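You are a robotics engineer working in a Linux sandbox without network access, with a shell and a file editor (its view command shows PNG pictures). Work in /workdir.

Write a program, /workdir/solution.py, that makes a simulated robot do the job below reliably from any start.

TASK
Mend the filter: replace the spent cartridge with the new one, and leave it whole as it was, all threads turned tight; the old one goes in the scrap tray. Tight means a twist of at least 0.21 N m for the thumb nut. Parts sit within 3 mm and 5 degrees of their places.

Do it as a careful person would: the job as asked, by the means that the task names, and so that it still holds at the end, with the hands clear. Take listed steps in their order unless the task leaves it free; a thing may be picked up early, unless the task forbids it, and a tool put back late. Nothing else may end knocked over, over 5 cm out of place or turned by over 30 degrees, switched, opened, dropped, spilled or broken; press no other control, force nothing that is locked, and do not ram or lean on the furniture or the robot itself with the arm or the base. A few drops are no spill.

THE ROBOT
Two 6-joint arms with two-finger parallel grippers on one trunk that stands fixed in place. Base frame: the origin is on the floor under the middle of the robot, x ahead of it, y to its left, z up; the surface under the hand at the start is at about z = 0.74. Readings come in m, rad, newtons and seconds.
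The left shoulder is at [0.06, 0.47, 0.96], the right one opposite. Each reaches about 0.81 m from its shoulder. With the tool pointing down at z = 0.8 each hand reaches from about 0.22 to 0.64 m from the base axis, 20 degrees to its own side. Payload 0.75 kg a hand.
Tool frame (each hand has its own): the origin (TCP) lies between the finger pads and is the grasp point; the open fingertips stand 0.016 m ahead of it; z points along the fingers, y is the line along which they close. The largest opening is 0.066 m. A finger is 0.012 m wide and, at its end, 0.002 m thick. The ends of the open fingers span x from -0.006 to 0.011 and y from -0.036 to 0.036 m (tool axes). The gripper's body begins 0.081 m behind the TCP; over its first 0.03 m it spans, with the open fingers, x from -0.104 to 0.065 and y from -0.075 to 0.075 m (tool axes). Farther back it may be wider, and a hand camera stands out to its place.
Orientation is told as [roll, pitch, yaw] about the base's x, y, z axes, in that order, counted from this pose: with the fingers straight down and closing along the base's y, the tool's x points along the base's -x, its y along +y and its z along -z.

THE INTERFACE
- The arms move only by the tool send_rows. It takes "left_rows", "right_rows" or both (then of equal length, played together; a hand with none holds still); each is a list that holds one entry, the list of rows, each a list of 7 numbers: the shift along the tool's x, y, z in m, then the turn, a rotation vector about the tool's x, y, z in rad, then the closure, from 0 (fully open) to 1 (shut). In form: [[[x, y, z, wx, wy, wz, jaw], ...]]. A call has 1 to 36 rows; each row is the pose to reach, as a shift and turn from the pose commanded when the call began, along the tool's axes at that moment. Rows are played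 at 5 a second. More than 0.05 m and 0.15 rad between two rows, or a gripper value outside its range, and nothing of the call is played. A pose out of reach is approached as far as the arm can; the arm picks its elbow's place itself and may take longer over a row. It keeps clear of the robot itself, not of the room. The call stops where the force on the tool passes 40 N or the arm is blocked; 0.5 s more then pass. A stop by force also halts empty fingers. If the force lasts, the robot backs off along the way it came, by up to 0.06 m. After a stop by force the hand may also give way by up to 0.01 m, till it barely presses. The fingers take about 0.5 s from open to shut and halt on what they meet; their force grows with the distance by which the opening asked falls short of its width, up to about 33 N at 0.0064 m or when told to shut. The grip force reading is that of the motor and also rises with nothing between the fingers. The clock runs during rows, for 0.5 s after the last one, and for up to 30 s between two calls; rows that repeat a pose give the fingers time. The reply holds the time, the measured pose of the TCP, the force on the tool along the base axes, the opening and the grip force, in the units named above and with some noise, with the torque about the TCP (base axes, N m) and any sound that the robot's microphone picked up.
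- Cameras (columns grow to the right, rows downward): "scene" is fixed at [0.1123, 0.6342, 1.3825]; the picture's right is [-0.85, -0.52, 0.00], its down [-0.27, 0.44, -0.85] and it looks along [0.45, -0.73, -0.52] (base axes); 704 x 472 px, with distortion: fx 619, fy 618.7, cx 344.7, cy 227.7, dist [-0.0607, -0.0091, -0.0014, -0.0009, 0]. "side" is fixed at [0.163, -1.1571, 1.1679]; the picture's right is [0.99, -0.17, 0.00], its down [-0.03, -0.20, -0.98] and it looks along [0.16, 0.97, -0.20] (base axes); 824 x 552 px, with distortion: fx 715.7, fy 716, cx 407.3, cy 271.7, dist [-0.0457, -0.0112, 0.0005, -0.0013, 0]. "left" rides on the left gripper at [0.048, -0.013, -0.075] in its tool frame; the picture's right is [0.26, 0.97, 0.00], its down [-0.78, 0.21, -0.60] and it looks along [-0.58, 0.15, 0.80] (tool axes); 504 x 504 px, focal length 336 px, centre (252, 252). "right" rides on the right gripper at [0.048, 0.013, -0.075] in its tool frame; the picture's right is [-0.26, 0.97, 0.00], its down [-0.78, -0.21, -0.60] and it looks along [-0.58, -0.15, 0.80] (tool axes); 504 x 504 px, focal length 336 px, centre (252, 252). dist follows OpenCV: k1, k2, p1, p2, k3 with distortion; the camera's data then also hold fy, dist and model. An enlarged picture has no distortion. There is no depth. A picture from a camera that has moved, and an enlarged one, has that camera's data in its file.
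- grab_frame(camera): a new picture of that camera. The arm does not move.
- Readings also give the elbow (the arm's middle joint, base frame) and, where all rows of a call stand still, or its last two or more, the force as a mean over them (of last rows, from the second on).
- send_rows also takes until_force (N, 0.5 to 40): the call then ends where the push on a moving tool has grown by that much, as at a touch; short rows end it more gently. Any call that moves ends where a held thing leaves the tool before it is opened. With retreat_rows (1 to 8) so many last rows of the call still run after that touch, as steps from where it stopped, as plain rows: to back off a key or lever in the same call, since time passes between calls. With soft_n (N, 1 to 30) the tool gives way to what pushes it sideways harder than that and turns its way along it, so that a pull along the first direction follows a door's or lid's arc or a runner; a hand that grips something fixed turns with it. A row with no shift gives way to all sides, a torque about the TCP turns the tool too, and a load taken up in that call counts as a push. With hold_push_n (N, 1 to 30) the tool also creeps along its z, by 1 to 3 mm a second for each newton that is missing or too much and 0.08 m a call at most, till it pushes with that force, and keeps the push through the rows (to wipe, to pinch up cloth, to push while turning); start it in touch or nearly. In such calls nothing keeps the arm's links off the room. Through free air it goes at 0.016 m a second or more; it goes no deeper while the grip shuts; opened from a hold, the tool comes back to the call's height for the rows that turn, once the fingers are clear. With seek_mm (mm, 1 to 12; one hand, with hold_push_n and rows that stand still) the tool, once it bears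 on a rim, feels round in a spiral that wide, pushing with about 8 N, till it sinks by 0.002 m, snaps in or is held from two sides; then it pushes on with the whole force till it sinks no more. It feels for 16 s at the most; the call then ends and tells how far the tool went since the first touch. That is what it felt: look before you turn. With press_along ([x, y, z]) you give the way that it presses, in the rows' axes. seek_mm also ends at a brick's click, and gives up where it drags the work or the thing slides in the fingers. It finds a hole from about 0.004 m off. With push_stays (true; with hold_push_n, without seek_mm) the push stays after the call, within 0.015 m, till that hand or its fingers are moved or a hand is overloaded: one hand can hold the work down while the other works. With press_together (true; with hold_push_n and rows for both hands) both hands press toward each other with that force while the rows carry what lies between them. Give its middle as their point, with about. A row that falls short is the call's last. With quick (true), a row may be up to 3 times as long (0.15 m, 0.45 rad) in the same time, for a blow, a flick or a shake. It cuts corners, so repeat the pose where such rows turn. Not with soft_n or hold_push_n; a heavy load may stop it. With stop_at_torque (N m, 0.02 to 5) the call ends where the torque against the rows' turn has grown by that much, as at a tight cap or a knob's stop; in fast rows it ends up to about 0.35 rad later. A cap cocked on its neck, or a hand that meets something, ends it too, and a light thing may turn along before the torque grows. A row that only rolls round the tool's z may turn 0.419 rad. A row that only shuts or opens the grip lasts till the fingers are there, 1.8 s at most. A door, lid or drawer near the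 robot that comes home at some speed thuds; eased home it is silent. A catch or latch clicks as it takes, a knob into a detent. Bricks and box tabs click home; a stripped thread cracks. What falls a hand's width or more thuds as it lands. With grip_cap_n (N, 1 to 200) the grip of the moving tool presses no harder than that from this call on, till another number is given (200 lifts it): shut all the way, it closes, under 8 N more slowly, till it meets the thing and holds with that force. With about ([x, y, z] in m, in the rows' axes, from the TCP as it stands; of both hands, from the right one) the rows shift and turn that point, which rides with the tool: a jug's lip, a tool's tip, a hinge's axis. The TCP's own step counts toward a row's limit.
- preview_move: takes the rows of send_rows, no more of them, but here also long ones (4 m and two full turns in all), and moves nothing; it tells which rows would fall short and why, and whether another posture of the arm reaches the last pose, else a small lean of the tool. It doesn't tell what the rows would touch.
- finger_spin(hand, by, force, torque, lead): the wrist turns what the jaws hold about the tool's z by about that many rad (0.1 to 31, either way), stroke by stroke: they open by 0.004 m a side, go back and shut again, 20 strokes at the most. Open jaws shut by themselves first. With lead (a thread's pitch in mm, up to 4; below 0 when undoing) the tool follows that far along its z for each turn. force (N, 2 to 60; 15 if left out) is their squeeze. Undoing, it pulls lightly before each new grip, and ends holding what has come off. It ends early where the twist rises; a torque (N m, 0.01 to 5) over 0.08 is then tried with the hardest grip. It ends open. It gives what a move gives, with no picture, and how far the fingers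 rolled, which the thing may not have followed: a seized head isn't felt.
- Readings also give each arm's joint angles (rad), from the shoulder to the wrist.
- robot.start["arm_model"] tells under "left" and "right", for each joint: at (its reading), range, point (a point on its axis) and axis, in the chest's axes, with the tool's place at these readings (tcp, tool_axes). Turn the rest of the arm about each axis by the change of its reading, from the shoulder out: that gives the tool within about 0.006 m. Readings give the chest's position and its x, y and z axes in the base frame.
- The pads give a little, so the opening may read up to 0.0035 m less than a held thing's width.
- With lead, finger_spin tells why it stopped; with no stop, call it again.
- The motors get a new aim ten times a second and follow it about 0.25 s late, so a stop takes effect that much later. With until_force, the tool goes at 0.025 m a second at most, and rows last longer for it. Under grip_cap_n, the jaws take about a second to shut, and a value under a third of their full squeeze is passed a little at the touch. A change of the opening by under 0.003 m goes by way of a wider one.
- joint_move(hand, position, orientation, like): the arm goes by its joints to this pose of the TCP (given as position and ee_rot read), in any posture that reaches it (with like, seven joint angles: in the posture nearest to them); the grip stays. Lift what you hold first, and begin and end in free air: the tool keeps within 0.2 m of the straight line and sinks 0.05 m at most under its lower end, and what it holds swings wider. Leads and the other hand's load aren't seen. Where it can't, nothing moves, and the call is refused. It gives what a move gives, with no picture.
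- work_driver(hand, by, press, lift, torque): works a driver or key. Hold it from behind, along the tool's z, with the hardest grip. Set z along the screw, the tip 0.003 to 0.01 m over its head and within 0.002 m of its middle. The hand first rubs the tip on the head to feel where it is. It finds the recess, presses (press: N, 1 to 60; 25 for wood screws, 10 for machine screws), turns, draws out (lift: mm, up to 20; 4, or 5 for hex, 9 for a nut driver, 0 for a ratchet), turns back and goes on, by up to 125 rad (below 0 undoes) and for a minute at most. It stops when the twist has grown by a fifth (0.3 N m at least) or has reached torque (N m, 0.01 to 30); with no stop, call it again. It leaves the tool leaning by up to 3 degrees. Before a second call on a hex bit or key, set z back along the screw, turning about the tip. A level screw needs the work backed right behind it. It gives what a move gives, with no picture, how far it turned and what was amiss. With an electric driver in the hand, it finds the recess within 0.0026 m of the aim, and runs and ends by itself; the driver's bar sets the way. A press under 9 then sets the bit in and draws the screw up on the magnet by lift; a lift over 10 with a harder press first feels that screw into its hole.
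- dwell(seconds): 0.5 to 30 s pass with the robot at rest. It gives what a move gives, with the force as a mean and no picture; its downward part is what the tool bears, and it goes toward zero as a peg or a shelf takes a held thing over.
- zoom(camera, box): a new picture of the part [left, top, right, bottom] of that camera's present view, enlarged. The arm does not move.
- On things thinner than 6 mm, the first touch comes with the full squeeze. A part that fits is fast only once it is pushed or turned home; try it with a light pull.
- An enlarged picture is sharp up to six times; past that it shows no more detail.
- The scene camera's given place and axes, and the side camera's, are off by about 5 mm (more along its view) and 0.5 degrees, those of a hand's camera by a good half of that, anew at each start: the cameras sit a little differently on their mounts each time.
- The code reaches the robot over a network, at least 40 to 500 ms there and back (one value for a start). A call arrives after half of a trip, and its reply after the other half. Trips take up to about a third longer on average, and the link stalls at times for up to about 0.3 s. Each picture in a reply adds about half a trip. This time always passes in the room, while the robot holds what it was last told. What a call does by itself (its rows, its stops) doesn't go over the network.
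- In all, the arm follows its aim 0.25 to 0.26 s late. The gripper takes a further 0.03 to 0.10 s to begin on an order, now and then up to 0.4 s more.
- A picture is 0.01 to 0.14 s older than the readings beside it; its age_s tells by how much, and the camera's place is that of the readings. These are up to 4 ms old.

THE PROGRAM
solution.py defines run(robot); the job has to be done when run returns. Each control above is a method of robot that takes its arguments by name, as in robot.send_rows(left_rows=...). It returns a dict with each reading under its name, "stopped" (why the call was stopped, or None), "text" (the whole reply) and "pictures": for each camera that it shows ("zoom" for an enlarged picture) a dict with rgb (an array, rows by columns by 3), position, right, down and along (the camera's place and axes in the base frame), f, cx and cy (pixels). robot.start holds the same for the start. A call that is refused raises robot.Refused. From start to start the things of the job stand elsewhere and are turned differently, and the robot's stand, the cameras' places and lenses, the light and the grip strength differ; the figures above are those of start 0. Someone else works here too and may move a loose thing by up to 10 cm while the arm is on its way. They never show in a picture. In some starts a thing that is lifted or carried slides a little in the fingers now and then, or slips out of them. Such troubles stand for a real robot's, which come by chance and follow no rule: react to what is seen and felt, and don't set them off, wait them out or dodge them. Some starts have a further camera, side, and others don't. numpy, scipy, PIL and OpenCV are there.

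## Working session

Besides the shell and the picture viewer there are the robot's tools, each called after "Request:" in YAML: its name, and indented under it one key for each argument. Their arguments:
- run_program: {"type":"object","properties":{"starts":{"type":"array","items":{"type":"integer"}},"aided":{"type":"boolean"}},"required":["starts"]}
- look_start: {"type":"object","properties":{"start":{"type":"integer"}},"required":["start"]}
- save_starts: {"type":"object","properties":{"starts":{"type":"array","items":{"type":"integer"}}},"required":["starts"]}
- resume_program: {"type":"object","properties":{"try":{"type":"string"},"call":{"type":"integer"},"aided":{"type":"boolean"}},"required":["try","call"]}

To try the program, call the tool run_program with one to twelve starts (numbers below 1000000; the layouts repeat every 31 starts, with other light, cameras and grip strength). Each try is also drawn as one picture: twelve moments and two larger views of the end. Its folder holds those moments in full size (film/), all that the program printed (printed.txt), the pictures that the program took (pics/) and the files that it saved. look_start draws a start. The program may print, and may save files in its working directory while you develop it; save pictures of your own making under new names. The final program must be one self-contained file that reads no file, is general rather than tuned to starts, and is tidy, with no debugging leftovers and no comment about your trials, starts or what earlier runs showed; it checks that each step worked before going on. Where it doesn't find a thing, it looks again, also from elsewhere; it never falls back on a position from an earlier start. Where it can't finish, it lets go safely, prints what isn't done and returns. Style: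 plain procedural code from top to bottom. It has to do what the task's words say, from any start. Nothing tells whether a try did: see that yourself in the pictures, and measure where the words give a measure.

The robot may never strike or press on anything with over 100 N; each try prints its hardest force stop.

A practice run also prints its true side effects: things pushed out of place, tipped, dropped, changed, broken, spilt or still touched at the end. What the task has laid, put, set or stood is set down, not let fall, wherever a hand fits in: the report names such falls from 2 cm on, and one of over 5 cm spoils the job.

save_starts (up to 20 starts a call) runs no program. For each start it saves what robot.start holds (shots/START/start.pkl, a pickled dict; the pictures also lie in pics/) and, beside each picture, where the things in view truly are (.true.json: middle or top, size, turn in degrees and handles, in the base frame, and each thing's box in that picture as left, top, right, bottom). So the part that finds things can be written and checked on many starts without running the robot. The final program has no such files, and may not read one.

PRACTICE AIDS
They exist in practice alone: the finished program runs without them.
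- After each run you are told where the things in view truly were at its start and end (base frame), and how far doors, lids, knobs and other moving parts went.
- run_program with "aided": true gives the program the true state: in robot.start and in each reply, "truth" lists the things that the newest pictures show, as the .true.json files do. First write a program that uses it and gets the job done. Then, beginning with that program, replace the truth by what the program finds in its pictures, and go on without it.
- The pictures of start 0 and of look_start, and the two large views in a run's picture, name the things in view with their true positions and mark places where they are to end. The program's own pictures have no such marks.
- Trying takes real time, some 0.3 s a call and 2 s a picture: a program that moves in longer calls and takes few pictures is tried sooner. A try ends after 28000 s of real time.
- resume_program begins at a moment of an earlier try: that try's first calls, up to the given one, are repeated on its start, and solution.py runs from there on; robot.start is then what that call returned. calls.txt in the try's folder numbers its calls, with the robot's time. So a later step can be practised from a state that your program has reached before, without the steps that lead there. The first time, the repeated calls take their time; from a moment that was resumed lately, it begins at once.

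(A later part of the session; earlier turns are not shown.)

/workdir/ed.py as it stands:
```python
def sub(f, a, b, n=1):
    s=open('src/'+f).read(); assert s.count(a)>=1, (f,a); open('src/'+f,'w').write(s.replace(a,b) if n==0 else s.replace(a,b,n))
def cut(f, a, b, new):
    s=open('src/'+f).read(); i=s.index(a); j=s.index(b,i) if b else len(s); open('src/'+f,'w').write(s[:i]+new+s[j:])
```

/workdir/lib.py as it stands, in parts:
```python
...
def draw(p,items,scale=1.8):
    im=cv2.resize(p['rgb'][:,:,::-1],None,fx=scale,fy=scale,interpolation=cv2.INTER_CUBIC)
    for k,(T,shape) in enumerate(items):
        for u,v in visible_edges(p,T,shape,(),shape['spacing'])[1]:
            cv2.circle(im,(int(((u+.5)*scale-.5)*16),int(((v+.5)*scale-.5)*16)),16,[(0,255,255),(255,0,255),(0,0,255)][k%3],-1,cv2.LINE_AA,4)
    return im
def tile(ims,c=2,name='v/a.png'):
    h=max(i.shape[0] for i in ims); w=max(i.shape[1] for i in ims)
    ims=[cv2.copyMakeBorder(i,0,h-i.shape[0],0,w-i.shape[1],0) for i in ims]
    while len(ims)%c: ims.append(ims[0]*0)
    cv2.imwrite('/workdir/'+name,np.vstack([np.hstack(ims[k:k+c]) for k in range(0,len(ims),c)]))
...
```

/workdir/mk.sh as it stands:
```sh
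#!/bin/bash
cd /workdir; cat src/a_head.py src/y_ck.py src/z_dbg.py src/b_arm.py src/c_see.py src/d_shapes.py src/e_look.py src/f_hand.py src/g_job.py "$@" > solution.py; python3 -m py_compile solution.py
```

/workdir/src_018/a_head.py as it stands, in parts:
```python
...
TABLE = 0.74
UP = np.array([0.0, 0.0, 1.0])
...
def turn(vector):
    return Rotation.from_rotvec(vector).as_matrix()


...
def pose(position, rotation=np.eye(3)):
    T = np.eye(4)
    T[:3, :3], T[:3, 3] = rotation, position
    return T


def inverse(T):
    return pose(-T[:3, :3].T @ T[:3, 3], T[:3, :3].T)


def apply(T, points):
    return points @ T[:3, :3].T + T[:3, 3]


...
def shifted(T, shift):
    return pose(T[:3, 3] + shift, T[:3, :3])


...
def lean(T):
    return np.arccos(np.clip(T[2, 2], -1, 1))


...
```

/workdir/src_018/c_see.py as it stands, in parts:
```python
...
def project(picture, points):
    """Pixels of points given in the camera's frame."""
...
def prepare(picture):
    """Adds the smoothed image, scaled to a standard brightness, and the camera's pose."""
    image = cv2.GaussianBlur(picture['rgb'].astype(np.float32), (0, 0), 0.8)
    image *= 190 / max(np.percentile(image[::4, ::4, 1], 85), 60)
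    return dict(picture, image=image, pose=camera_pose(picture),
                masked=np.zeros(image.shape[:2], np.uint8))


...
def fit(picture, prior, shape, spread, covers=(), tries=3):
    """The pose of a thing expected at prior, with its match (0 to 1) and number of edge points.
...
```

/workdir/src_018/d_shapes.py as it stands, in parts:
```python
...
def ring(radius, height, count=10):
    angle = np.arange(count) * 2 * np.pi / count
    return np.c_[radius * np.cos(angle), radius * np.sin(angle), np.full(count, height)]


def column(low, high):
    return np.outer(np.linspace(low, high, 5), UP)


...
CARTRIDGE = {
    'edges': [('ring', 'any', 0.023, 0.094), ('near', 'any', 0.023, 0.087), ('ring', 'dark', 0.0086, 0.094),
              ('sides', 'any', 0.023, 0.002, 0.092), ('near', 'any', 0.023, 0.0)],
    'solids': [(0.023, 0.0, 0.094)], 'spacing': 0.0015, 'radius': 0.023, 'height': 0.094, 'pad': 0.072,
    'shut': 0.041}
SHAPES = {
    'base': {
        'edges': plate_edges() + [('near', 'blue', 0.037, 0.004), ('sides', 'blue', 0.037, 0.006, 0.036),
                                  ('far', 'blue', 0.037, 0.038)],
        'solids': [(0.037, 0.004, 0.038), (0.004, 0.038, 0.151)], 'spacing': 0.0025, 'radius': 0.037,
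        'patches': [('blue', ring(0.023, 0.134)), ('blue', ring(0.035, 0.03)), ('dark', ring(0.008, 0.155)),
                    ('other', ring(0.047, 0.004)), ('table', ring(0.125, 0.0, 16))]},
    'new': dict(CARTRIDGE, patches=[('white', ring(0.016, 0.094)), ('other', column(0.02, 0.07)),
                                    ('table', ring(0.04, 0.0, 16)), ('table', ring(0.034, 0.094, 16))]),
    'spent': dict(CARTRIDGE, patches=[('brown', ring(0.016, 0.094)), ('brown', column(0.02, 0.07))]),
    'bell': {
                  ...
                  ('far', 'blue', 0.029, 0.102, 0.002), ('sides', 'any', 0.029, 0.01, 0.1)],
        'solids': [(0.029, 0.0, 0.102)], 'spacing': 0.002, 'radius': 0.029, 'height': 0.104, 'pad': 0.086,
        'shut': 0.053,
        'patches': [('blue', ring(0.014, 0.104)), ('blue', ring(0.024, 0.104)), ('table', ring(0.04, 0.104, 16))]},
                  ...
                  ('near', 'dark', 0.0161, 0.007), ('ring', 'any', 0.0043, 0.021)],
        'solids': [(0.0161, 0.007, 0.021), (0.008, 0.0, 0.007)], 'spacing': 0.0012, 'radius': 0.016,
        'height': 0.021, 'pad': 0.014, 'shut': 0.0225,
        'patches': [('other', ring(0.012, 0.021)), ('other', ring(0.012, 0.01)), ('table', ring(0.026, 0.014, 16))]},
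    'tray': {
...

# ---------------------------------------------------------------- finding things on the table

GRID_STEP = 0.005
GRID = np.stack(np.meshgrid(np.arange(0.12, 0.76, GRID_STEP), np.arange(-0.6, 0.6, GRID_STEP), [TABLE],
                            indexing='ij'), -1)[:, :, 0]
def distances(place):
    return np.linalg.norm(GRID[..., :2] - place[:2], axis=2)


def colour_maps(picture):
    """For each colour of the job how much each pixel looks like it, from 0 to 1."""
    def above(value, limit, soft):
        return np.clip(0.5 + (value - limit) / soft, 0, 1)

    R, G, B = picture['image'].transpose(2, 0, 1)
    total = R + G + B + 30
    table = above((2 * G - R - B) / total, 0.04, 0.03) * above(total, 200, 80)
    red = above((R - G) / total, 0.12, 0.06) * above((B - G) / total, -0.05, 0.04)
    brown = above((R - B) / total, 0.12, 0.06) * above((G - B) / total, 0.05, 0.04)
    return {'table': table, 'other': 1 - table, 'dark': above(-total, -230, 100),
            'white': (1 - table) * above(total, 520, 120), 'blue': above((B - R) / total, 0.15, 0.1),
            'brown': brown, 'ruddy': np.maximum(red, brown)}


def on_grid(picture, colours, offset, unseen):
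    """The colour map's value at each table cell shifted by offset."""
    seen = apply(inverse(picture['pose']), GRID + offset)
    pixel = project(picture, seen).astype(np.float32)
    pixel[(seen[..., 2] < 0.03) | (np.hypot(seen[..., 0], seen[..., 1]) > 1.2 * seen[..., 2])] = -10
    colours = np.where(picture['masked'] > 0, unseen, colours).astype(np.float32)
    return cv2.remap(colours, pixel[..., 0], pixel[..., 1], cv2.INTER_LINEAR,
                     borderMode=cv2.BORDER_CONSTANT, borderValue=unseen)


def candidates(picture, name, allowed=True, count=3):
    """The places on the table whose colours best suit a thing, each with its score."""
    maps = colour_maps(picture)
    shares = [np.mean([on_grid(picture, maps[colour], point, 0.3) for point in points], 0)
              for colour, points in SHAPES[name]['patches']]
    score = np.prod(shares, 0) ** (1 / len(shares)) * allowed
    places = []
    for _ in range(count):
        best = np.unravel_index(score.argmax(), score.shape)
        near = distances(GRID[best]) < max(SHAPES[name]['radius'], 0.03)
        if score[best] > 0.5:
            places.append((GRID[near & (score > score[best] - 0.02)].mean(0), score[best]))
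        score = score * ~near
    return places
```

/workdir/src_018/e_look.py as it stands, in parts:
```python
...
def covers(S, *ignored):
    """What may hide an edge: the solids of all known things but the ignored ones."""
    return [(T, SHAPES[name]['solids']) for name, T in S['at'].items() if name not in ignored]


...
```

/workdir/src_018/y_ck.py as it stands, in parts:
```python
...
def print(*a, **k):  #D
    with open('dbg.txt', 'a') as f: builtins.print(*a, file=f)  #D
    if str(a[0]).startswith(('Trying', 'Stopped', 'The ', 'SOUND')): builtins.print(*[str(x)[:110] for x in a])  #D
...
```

View /workdir/v/a.png

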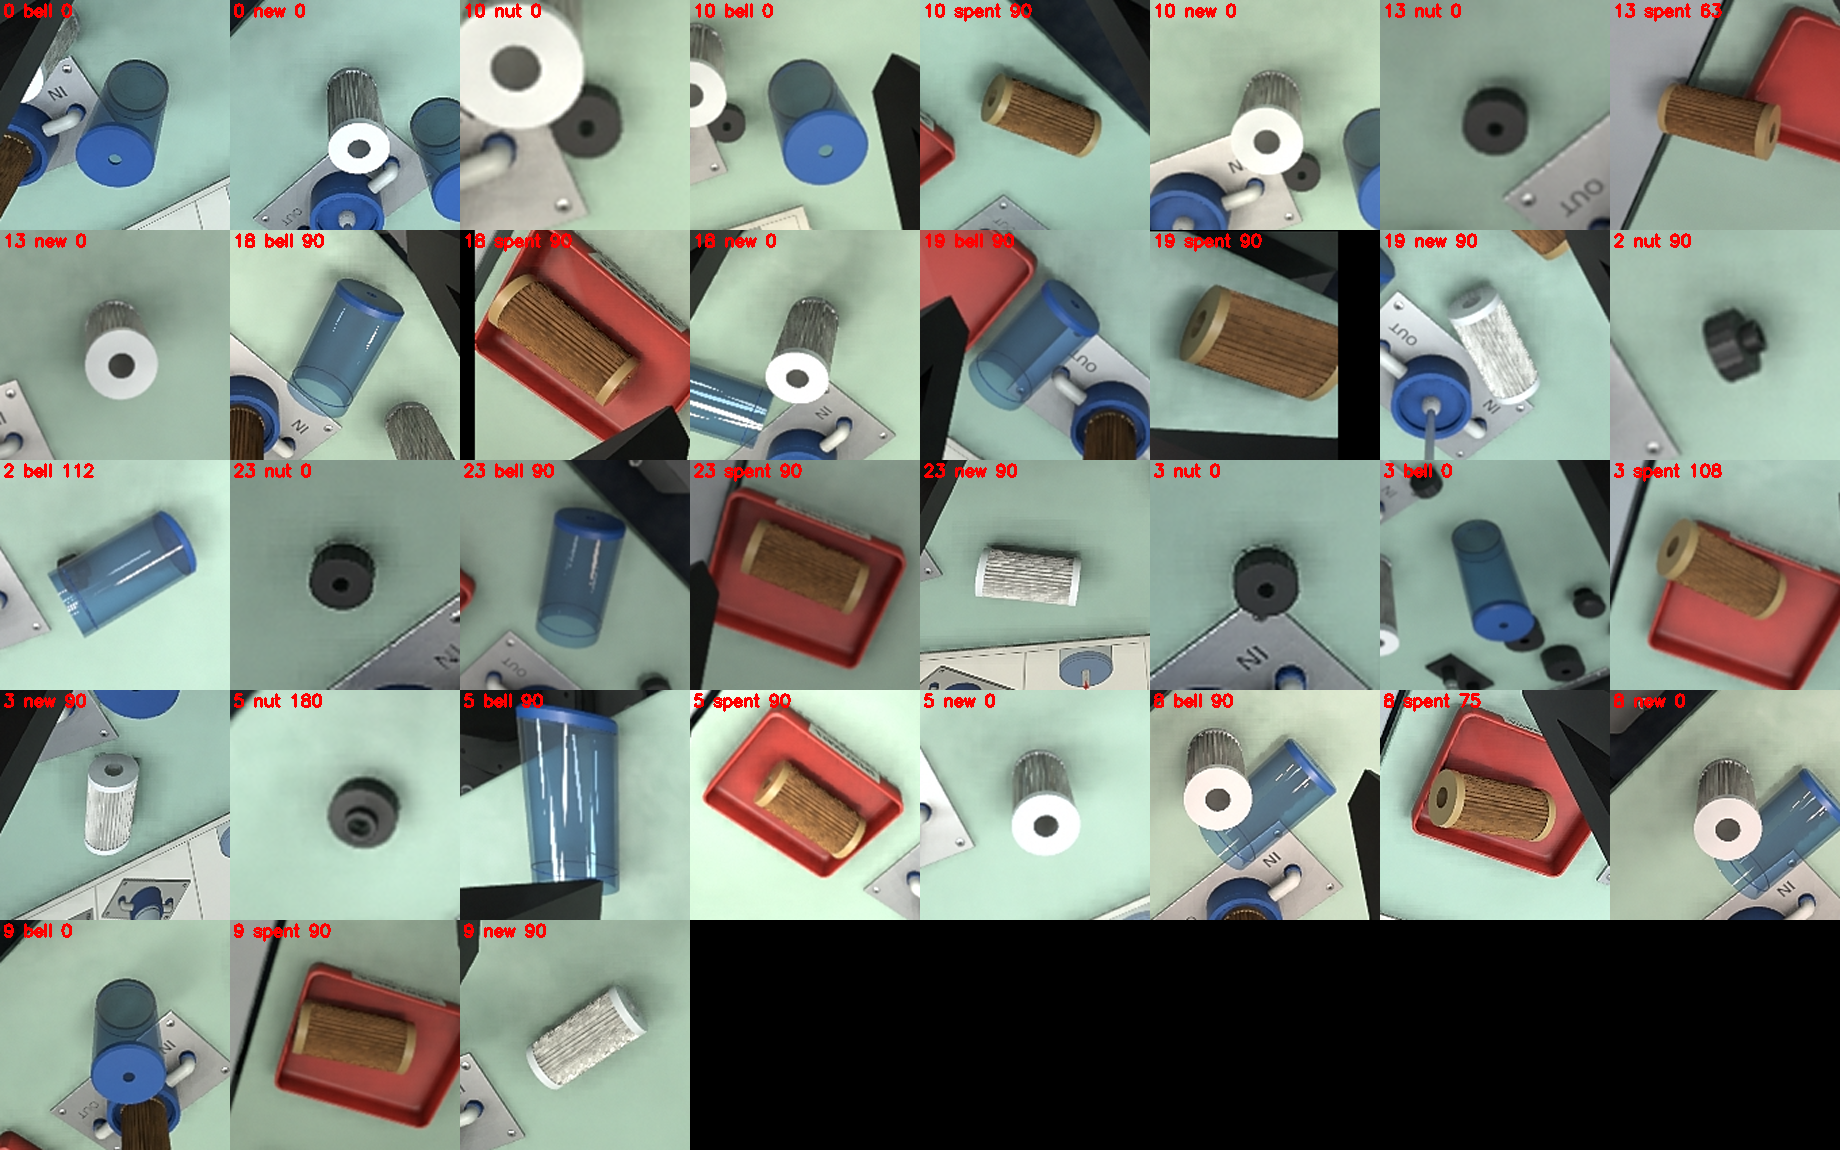

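```bash
cd /workdir && export OPENBLAS_NUM_THREADS=1; cat ed.py; cat x_prev.py | head -30; python3 - <<'E'
from ed import *
sub('src/d_shapes.py',"""    'solids': [(0.023, 0.0, 0.094)], 'spacing': 0.0015, 'radius': 0.023, 'height': 0.094, 'pad': 0.072,
    'shut': 0.041}""","""    'solids': [(0.023, 0.0, 0.094)], 'rings': [(0.023, 0.007), (0.023, 0.087), (0.0086, 0.0), (0.0086, 0.094)],
    'spacing': 0.0015, 'radius': 0.023, 'height': 0.094, 'pad': 0.072, 'shut': 0.041, 'tilts': (-0.45, 1.15)}""")
sub('src/d_shapes.py',"""    'new': dict(CARTRIDGE, patches=[('white', ring(0.016, 0.094)), ('other', column(0.02, 0.07)),
                                    ('table', ring(0.04, 0.0, 16)), ('table', ring(0.034, 0.094, 16))]),
    'spent': dict(CARTRIDGE, patches=[('brown', ring(0.016, 0.094)), ('brown', column(0.02, 0.07))]),""",
"""    'new': dict(CARTRIDGE, colours=('pale', 'pale'),
                patches=[('white', ring(0.016, 0.094)), ('other', column(0.02, 0.07)),
                         ('table', ring(0.04, 0.0, 16)), ('table', ring(0.034, 0.094, 16))]),
    'spent': dict(CARTRIDGE, colours=('brown', 'brown'),
                  patches=[('brown', ring(0.016, 0.094)), ('brown', column(0.02, 0.07))]),""")
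sub('src/d_shapes.py',"""        'solids': [(0.029, 0.0, 0.102)], 'spacing': 0.002, 'radius': 0.029, 'height': 0.104, 'pad': 0.086,
        'shut': 0.053,""","""        'solids': [(0.029, 0.0, 0.102)], 'rings': [(0.029, 0.097), (0.0048, 0.104)], 'colours': ('blue', 'deep blue'),
        'spacing': 0.002, 'radius': 0.029, 'height': 0.104, 'pad': 0.086, 'shut': 0.053, 'tilts': (-0.45, 1.15),""")
sub('src/d_shapes.py',"""        'solids': [(0.0161, 0.007, 0.021), (0.008, 0.0, 0.007)], 'spacing': 0.0012, 'radius': 0.016,
        'height': 0.021, 'pad': 0.014, 'shut': 0.0225,""","""        'solids': [(0.0161, 0.007, 0.021), (0.008, 0.0, 0.007)], 'rings': [(0.0043, 0.0), (0.0043, 0.021)],
        'spacing': 0.0012, 'radius': 0.016, 'height': 0.021, 'pad': 0.014, 'shut': 0.0225, 'tilts': (-0.6, 0.8),""")
E
cat > t14.py <<'E'
from lib import *
cases=pickle.load(open('cases.pkl','rb'))
for c in cases:
    if c['name']=='nut' or abs(c['truth']['tilt']-90)>30: continue
    out=[]
    for p in c['pics']:
        q=apply(inverse(p['pose']),c['centre']); uv=project(p,q)
        if (uv>20).all() and (uv<484).all() and not p['masked'][int(uv[1]),int(uv[0])]:
            im=prepare(p)['image']; x,y=uv.astype(int); R,G,B=im[y-6:y+7,x-6:x+7].mean((0,1)); t=R+G+B+30
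            out.append('t%d g%.2f br%.2f bg%.2f'%(t,(2*G-R-B)/t,(B-R)/t,(B-G)/t))
    print(c['run'][9:],c['name'],out[:3])
E
python3 t14.py
```

```text
def sub(f, a, b, n=1):
    s=open('src/'+f).read(); assert s.count(a)>=1, (f,a); open('src/'+f,'w').write(s.replace(a,b) if n==0 else s.replace(a,b,n))
def cut(f, a, b, new):
    s=open('src/'+f).read(); i=s.index(a); j=s.index(b,i) if b else len(s); open('src/'+f,'w').write(s[:i]+new+s[j:])
def run(robot):
    import builtins
    robot = Counter(robot)
    S = {'robot': robot, 'at': {}, 'working': None, 'lost': None, 'mounted': {}}
    start = robot.start
    for hand in HANDS: S[hand] = make_arm(start, hand)
    note(S, start)
    for hand in HANDS: swing(S, hand, outlook(S[hand], 0.5))
    hand = 'right'; arm = S[hand]
    def tell():
        builtins.print({k: v for k, v in S['reply'].items() if k not in ('pictures', 'truth', 'text') and not k.startswith(('left', 'right_', 'chest'))}, mm(arm['q'] - arm['aim']))
    for jaw in (0.1, 0.18, 0.37, 0.66, 0.0):
        set_jaw(S, hand, jaw); builtins.print(jaw, arm['width'], S['reply']['right_finger_force'])
    for jaw in (0.2, 0.37, 0.66, 0.0):
        set_jaw(S, 'left', jaw); builtins.print(jaw, S['left']['width'], S['reply']['left_finger_force'])
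    for p in ([0.3, -0.17, 0.85], [0.235, -0.17, 0.83], [0.235, -0.17, 0.775], [0.3, -0.17, 0.85], [0.215, -0.17, 0.85], [0.215, -0.17, 0.79], [0.3, -0.2, 0.9]):
        try: move(S, hand, tool_pose(arm, np.array(p), 0.0))
        except Mishap as m: builtins.print(m)
        tell()
10 spent ['t238 g-0.01 br-0.25 bg-0.12', 't259 g0.01 br-0.21 bg-0.11']
13 spent ['t226 g0.02 br-0.15 bg-0.08', 't251 g-0.02 br-0.23 bg-0.11']
18 bell ['t309 g0.03 br0.13 bg0.05', 't460 g0.03 br0.07 bg0.02']
18 spent ['t263 g-0.02 br-0.25 bg-0.12', 't260 g-0.02 br-0.25 bg-0.12', 't308 g0.00 br-0.22 bg-0.11']
19 bell ['t300 g0.02 br0.15 bg0.07', 't312 g0.01 br0.17 bg0.08', 't216 g0.02 br0.13 bg0.06']
19 spent ['t258 g-0.01 br-0.21 bg-0.10', 't240 g-0.01 br-0.22 bg-0.10']
19 new ['t590 g0.01 br-0.00 bg-0.01', 't510 g0.02 br-0.00 bg-0.01']
2 bell ['t347 g0.02 br0.12 bg0.05', 't399 g0.07 br0.12 bg0.02']
23 bell ['t327 g0.02 br0.14 bg0.06', 't321 g0.04 br0.16 bg0.06']
23 spent ['t261 g-0.02 br-0.25 bg-0.11', 't268 g-0.02 br-0.25 bg-0.12', 't316 g-0.00 br-0.21 bg-0.10']
23 new ['t563 g0.02 br-0.02 bg-0.02', 't518 g0.02 br-0.02 bg-0.02', 't657 g0.01 br-0.02 bg-0.01']
3 spent ['t272 g-0.00 br-0.22 bg-0.11', 't228 g-0.00 br-0.21 bg-0.10']
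3 new ['t615 g0.02 br0.00 bg-0.01', 't573 g0.02 br-0.00 bg-0.01', 't518 g0.02 br-0.00 bg-0.01']
5 bell ['t400 g0.03 br0.09 bg0.03', 't367 g0.02 br0.13 bg0.05']
5 spent ['t212 g-0.04 br-0.23 bg-0.09', 't280 g-0.01 br-0.23 bg-0.11']
8 bell ['t316 g0.03 br0.11 bg0.04', 't286 g0.02 br0.13 bg0.06']
8 spent ['t244 g-0.01 br-0.21 bg-0.10', 't256 g-0.01 br-0.22 bg-0.10', 't238 g-0.03 br-0.26 bg-0.11']
9 spent ['t258 g-0.01 br-0.25 bg-0.12', 't205 g-0.10 br-0.26 bg-0.08']
9 new ['t534 g0.02 br-0.02 bg-0.02', 't426 g-0.03 br0.16 bg0.09']Traceback (most recent call last):
  File "<stdin>", line 2, in <module>
  File "/workdir/ed.py", line 2, in sub
    s=open('src/'+f).read(); assert s.count(a)>=1, (f,a); open('src/'+f,'w').write(s.replace(a,b) if n==0 else s.replace(a,b,n))
      ~~~~^^^^^^^^^^
FileNotFoundError: [Errno 2] No such file or directory: 'src/src/d_shapes.py'
```

```bash
cd /workdir && export OPENBLAS_NUM_THREADS=1; python3 - <<'E'
from ed import *
sub('d_shapes.py',"""    'solids': [(0.023, 0.0, 0.094)], 'spacing': 0.0015, 'radius': 0.023, 'height': 0.094, 'pad': 0.072,
    'shut': 0.041}""","""    'solids': [(0.023, 0.0, 0.094)], 'rings': [(0.023, 0.007), (0.023, 0.087), (0.0086, 0.0), (0.0086, 0.094)],
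    'spacing': 0.0015, 'radius': 0.023, 'height': 0.094, 'pad': 0.072, 'shut': 0.041, 'tilts': (-0.45, 1.15)}""")
sub('d_shapes.py',"""    'new': dict(CARTRIDGE, patches=[('white', ring(0.016, 0.094)), ('other', column(0.02, 0.07)),
                                    ('table', ring(0.04, 0.0, 16)), ('table', ring(0.034, 0.094, 16))]),
    'spent': dict(CARTRIDGE, patches=[('brown', ring(0.016, 0.094)), ('brown', column(0.02, 0.07))]),""",
"""    'new': dict(CARTRIDGE, colours=('pale', 'pale'),
                patches=[('white', ring(0.016, 0.094)), ('not table', column(0.02, 0.07)),
                         ('table', ring(0.04, 0.0, 16)), ('table', ring(0.034, 0.094, 16))]),
    'spent': dict(CARTRIDGE, colours=('brown', 'brown'),
                  patches=[('brown', ring(0.016, 0.094)), ('brown', column(0.02, 0.07))]),""")
sub('d_shapes.py',"""        'solids': [(0.029, 0.0, 0.102)], 'spacing': 0.002, 'radius': 0.029, 'height': 0.104, 'pad': 0.086,
        'shut': 0.053,""","""        'solids': [(0.029, 0.0, 0.102)], 'rings': [(0.029, 0.097), (0.0048, 0.104)], 'colours': ('bluish', 'blue'),
        'spacing': 0.002, 'radius': 0.029, 'height': 0.104, 'pad': 0.086, 'shut': 0.053, 'tilts': (-0.45, 1.15),""")
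sub('d_shapes.py',"""        'solids': [(0.0161, 0.007, 0.021), (0.008, 0.0, 0.007)], 'spacing': 0.0012, 'radius': 0.016,
        'height': 0.021, 'pad': 0.014, 'shut': 0.0225,""","""        'solids': [(0.0161, 0.007, 0.021), (0.008, 0.0, 0.007)], 'rings': [(0.0043, 0.0), (0.0043, 0.021)],
        'spacing': 0.0012, 'radius': 0.016, 'height': 0.021, 'pad': 0.014, 'shut': 0.0225, 'tilts': (-0.6, 0.8),""")
sub('d_shapes.py',"('other', ring(0.047, 0.004))","('not table', ring(0.047, 0.004))")
sub('d_shapes.py',"""[('other', ring(0.012, 0.021)), ('other', ring(0.012, 0.01)), ('table', ring(0.026, 0.014, 16))]""",
"""[('not table', ring(0.012, 0.021)), ('not table', ring(0.012, 0.01)),
                    ('table', ring(0.026, 0.014, 16))]""")
sub('d_shapes.py',"""# ---------------------------------------------------------------- finding things on the table
""",'''def all_round(name):
    """A part's shape with the edges that may show whichever way up it is."""
    shape = SHAPES[name]
    rims = [(radius, z) for radius, *ends in shape['solids'] for z in ends] + shape['rings']
    return dict(shape, edges=[('sides', 'any', *solid) for solid in shape['solids']]
                + [('ring', 'any', *rim) for rim in rims])


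def middle(name, T):
    return apply(T, UP * SHAPES[name]['height'] / 2)


def lowest(name, T):
    """The height of the lowest point of a part at T."""
    return T[2, 3] + min(z * T[2, 2] - radius * np.sin(lean(T))
                         for radius, *ends in SHAPES[name]['solids'] for z in ends)


def resting(name, place, angle, yaw=0.0):
    """The pose of a part that rests on a place, with its top leant by angle toward yaw."""
    T = pose(np.zeros(3), turn(UP * yaw) @ turn([0, angle, 0]))
    return shifted(T, place - np.r_[middle(name, T)[:2], lowest(name, T)])


def lying_patches(name, yaw):
    """The colours on and round a long part that lies with its top toward yaw."""
    radius, height, (body, top) = (SHAPES[name][key] for key in ('radius', 'height', 'colours'))
    core, aside = column(0.1 * height, 0.9 * height), np.array([0, radius + 0.012, 0])
    around = np.vstack([core + aside, core - aside, -0.03 * UP, (height + 0.03) * UP])
    T = resting(name, np.zeros(3), np.pi / 2, yaw)
    return [(body, apply(T, core)), (top, apply(T, ring(radius / 2, height - 0.002, 4))),
            ('not ' + body, apply(T, around))]


# ---------------------------------------------------------------- finding things on the table
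''')
cut('d_shapes.py',"    return {'table': table, 'other'","def on_grid","""    dark, bluish = above(-total, -230, 100), above((B - R) / total, 0.08, 0.06)
    maps = {'table': table, 'dark': dark, 'white': (1 - table) * above(total, 520, 120), 'bluish': bluish,
            'blue': above((B - R) / total, 0.15, 0.1), 'brown': brown, 'ruddy': np.maximum(red, brown),
            'pale': (1 - table) * (1 - dark) * (1 - bluish) * (1 - np.maximum(red, brown))}
    return {**maps, **{'not ' + colour: 1 - share for colour, share in maps.items()}}


""")
cut('d_shapes.py',"def candidates(",None,'''def candidates(picture, patches, allowed=True, count=3, apart=0.035):
    """The places on the table whose colours best suit some patches, each with its score."""
    maps = colour_maps(picture)
    shares = [np.mean([on_grid(picture, maps[colour], point, 0.3) for point in points], 0)
              for colour, points in patches]
    score = np.prod(shares, 0) ** (1 / len(shares)) * allowed
    places = []
    for _ in range(count):
        best = np.unravel_index(score.argmax(), score.shape)
        near = distances(GRID[best]) < apart
        if score[best] > 0.5:
            places.append((GRID[near & (score > score[best] - 0.02)].mean(0), score[best]))
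        score = score * ~near
    return places


''')
E
cat > t15.py <<'E'
from lib import *
def pivoted(shifts, turns, pivot):
    spread = np.diag([*shifts, *turns, 1e-4])
    spread[:2, 3:5] = pivot * np.array([[0, -turns[1]], [turns[0], 0]])
    return spread
cases=pickle.load(open('cases.pkl','rb'))
ims=[]
for c in cases:
    name=c['name']
    if name=='nut': continue
    t0=time.time(); res=[]
    for k,p0 in enumerate(c['pics']):
        p=prepare(p0); p['pose']=p0['pose']; p['masked']=p0['masked']
        S={'at':dict(p0['things'])}
        allowed=distances(S['at']['base'][:3,3])>0.05
        hyp=sorted([(s,yaw,pl) for yaw in np.arange(16)*np.pi/8 for pl,s in candidates(p,lying_patches(name,yaw),allowed,2)],key=lambda h:-h[0])[:5]
        for s,yaw,pl in hyp:
            E=resting(name,pl,np.pi/2,yaw)
            T,m,n=fit(p,E,all_round(name),pivoted([0.007]*3,[0.15,0.15],SHAPES[name]['height']/2),covers(S,name),tries=2)
            res.append((m*s,m,s,n,k,T,p))
    res.sort(key=lambda r:-r[0])
    def d(r): return '%.2f m%.2f s%.2f n%d pic%d err %s lean %d low %d'%(*r[:5],np.round((middle(name,r[5])-c['centre'])*1e3).astype(int).tolist(),np.degrees(lean(r[5])),(lowest(name,r[5])-TABLE)*1e3)
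    false=[r for r in res if np.linalg.norm(middle(name,r[5])-c['centre'])>0.03]
    print(c['run'][9:],name,c['truth']['tilt'],'|',d(res[0]),'| false',d(false[0])[:16] if false else None,'%.0fs'%(time.time()-t0),flush=True)
    if c['truth']['tilt']>20:
        r=res[0]; im=draw(r[6],[(r[5],all_round(name))],1.5); x,y=(project(r[6],apply(inverse(r[6]['pose']),middle(name,r[5])))*1.5).astype(int).clip(0,755)
        im=cv2.copyMakeBorder(im,150,150,150,150,0)[y:y+300,x:x+300]; cv2.putText(im,c['run'][9:]+name,(3,16),0,0.55,(0,0,255),2)
        top=(project(r[6],apply(inverse(r[6]['pose'])@r[5],UP*SHAPES[name]['height']))*1.5).astype(int)-[x,y]+150; cv2.circle(im,tuple(map(int,top)),4,(0,0,255),-1); ims.append(im)
tile(ims,6)
E
python3 t15.py
```

```text
0 bell 0 | 0.51 m0.59 s0.85 n160 pic0 err [15, 7, -4] lean 95 low 13 | false 0.41 m0.52 s0.79 4s
0 new 0 | 0.37 m0.44 s0.84 n401 pic3 err [270, -183, -18] lean 81 low 0 | false 0.37 m0.44 s0.84 5s
10 bell 0 | 0.47 m0.59 s0.80 n102 pic0 err [15, 13, -12] lean 97 low 4 | false 0.43 m0.53 s0.82 4s
10 spent 90 | 0.67 m0.67 s1.00 n397 pic0 err [2, 2, 1] lean 90 low 0 | false 0.48 m0.48 s1.00 4s
10 new 0 | 0.31 m0.33 s0.93 n388 pic1 err [223, -370, -24] lean 72 low -13 | false 0.31 m0.33 s0.93 5s
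13 spent 63 | 0.58 m0.58 s1.00 n337 pic0 err [15, -24, -14] lean 60 low -15 | false 0.58 m0.58 s1.00 4s
13 new 0 | 0.38 m0.39 s0.97 n379 pic2 err [56, 120, -32] lean 70 low -22 | false 0.38 m0.39 s0.97 4s
18 bell 90 | 0.61 m0.66 s0.94 n295 pic0 err [2, -3, 3] lean 89 low 2 | false 0.29 m0.36 s0.80 4s
18 spent 90 | 0.55 m0.55 s1.00 n312 pic1 err [1, -6, 1] lean 89 low 5 | false 0.40 m0.43 s0.94 3s
18 new 0 | 0.37 m0.39 s0.95 n397 pic0 err [103, -199, -37] lean 69 low -28 | false 0.37 m0.39 s0.95 4s
19 bell 90 | 0.47 m0.48 s0.97 n277 pic0 err [0, -2, 2] lean 89 low 1 | false 0.30 m0.55 s0.54 3s
19 spent 90 | 0.64 m0.68 s0.95 n336 pic1 err [0, -2, 0] lean 89 low 0 | false None 3s
19 new 90 | 0.45 m0.47 s0.95 n397 pic0 err [8, 13, -13] lean 101 low -21 | false 0.41 m0.47 s0.87 4s
2 bell 112 | 0.54 m0.58 s0.93 n235 pic1 err [-1, 7, -1] lean 110 low 0 | false 0.27 m0.36 s0.75 4s
23 bell 90 | 0.54 m0.56 s0.97 n295 pic0 err [0, 2, 0] lean 90 low 0 | false 0.23 m0.35 s0.67 4s
23 spent 90 | 0.53 m0.54 s0.98 n400 pic2 err [-13, -5, -2] lean 89 low 1 | false 0.32 m0.33 s0.97 4s
23 new 90 | 0.61 m0.62 s0.99 n397 pic1 err [-2, -4, 2] lean 91 low 0 | false 0.46 m0.48 s0.98 4s
3 bell 0 | 0.36 m0.40 s0.89 n243 pic1 err [13, -12, -16] lean 110 low -8 | false 0.33 m0.35 s0.94 4s
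3 spent 108 | 0.55 m0.55 s0.99 n397 pic1 err [-1, -4, -2] lean 107 low 2 | false 0.51 m0.54 s0.94 4s
3 new 90 | 0.61 m0.62 s1.00 n397 pic0 err [3, -8, -4] lean 88 low -5 | false 0.37 m0.38 s0.97 4s
5 bell 90 | 0.56 m0.61 s0.91 n295 pic0 err [0, -1, 0] lean 92 low -2 | false 0.25 m0.34 s0.73 4s
5 spent 90 | 0.50 m0.50 s1.00 n400 pic0 err [22, -1, -3] lean 88 low 0 | false 0.46 m0.49 s0.93 4s
5 new 0 | 0.37 m0.39 s0.94 n379 pic1 err [247, -285, -25] lean 65 low -18 | false 0.37 m0.39 s0.94 4s
8 bell 90 | 0.48 m0.51 s0.95 n255 pic0 err [0, 0, 0] lean 92 low -2 | false 0.26 m0.37 s0.71 4s
8 spent 75 | 0.60 m0.60 s1.00 n397 pic1 err [2, -3, 0] lean 105 low 3 | false 0.50 m0.52 s0.96 3s
8 new 0 | 0.42 m0.48 s0.88 n400 pic3 err [331, -356, -25] lean 85 low -4 | false 0.42 m0.48 s0.88 4s
9 bell 0 | 0.38 m0.39 s0.98 n277 pic0 err [17, -4, -8] lean 101 low 6 | false 0.32 m0.33 s0.98 3s
9 spent 90 | 0.54 m0.54 s1.00 n397 pic1 err [-1, 5, 1] lean 91 low 3 | false 0.49 m0.50 s0.97 3s
9 new 90 | 0.54 m0.54 s1.00 n397 pic1 err [11, 1, -12] lean 80 low -20 | false 0.38 m0.40 s0.93 3s
```

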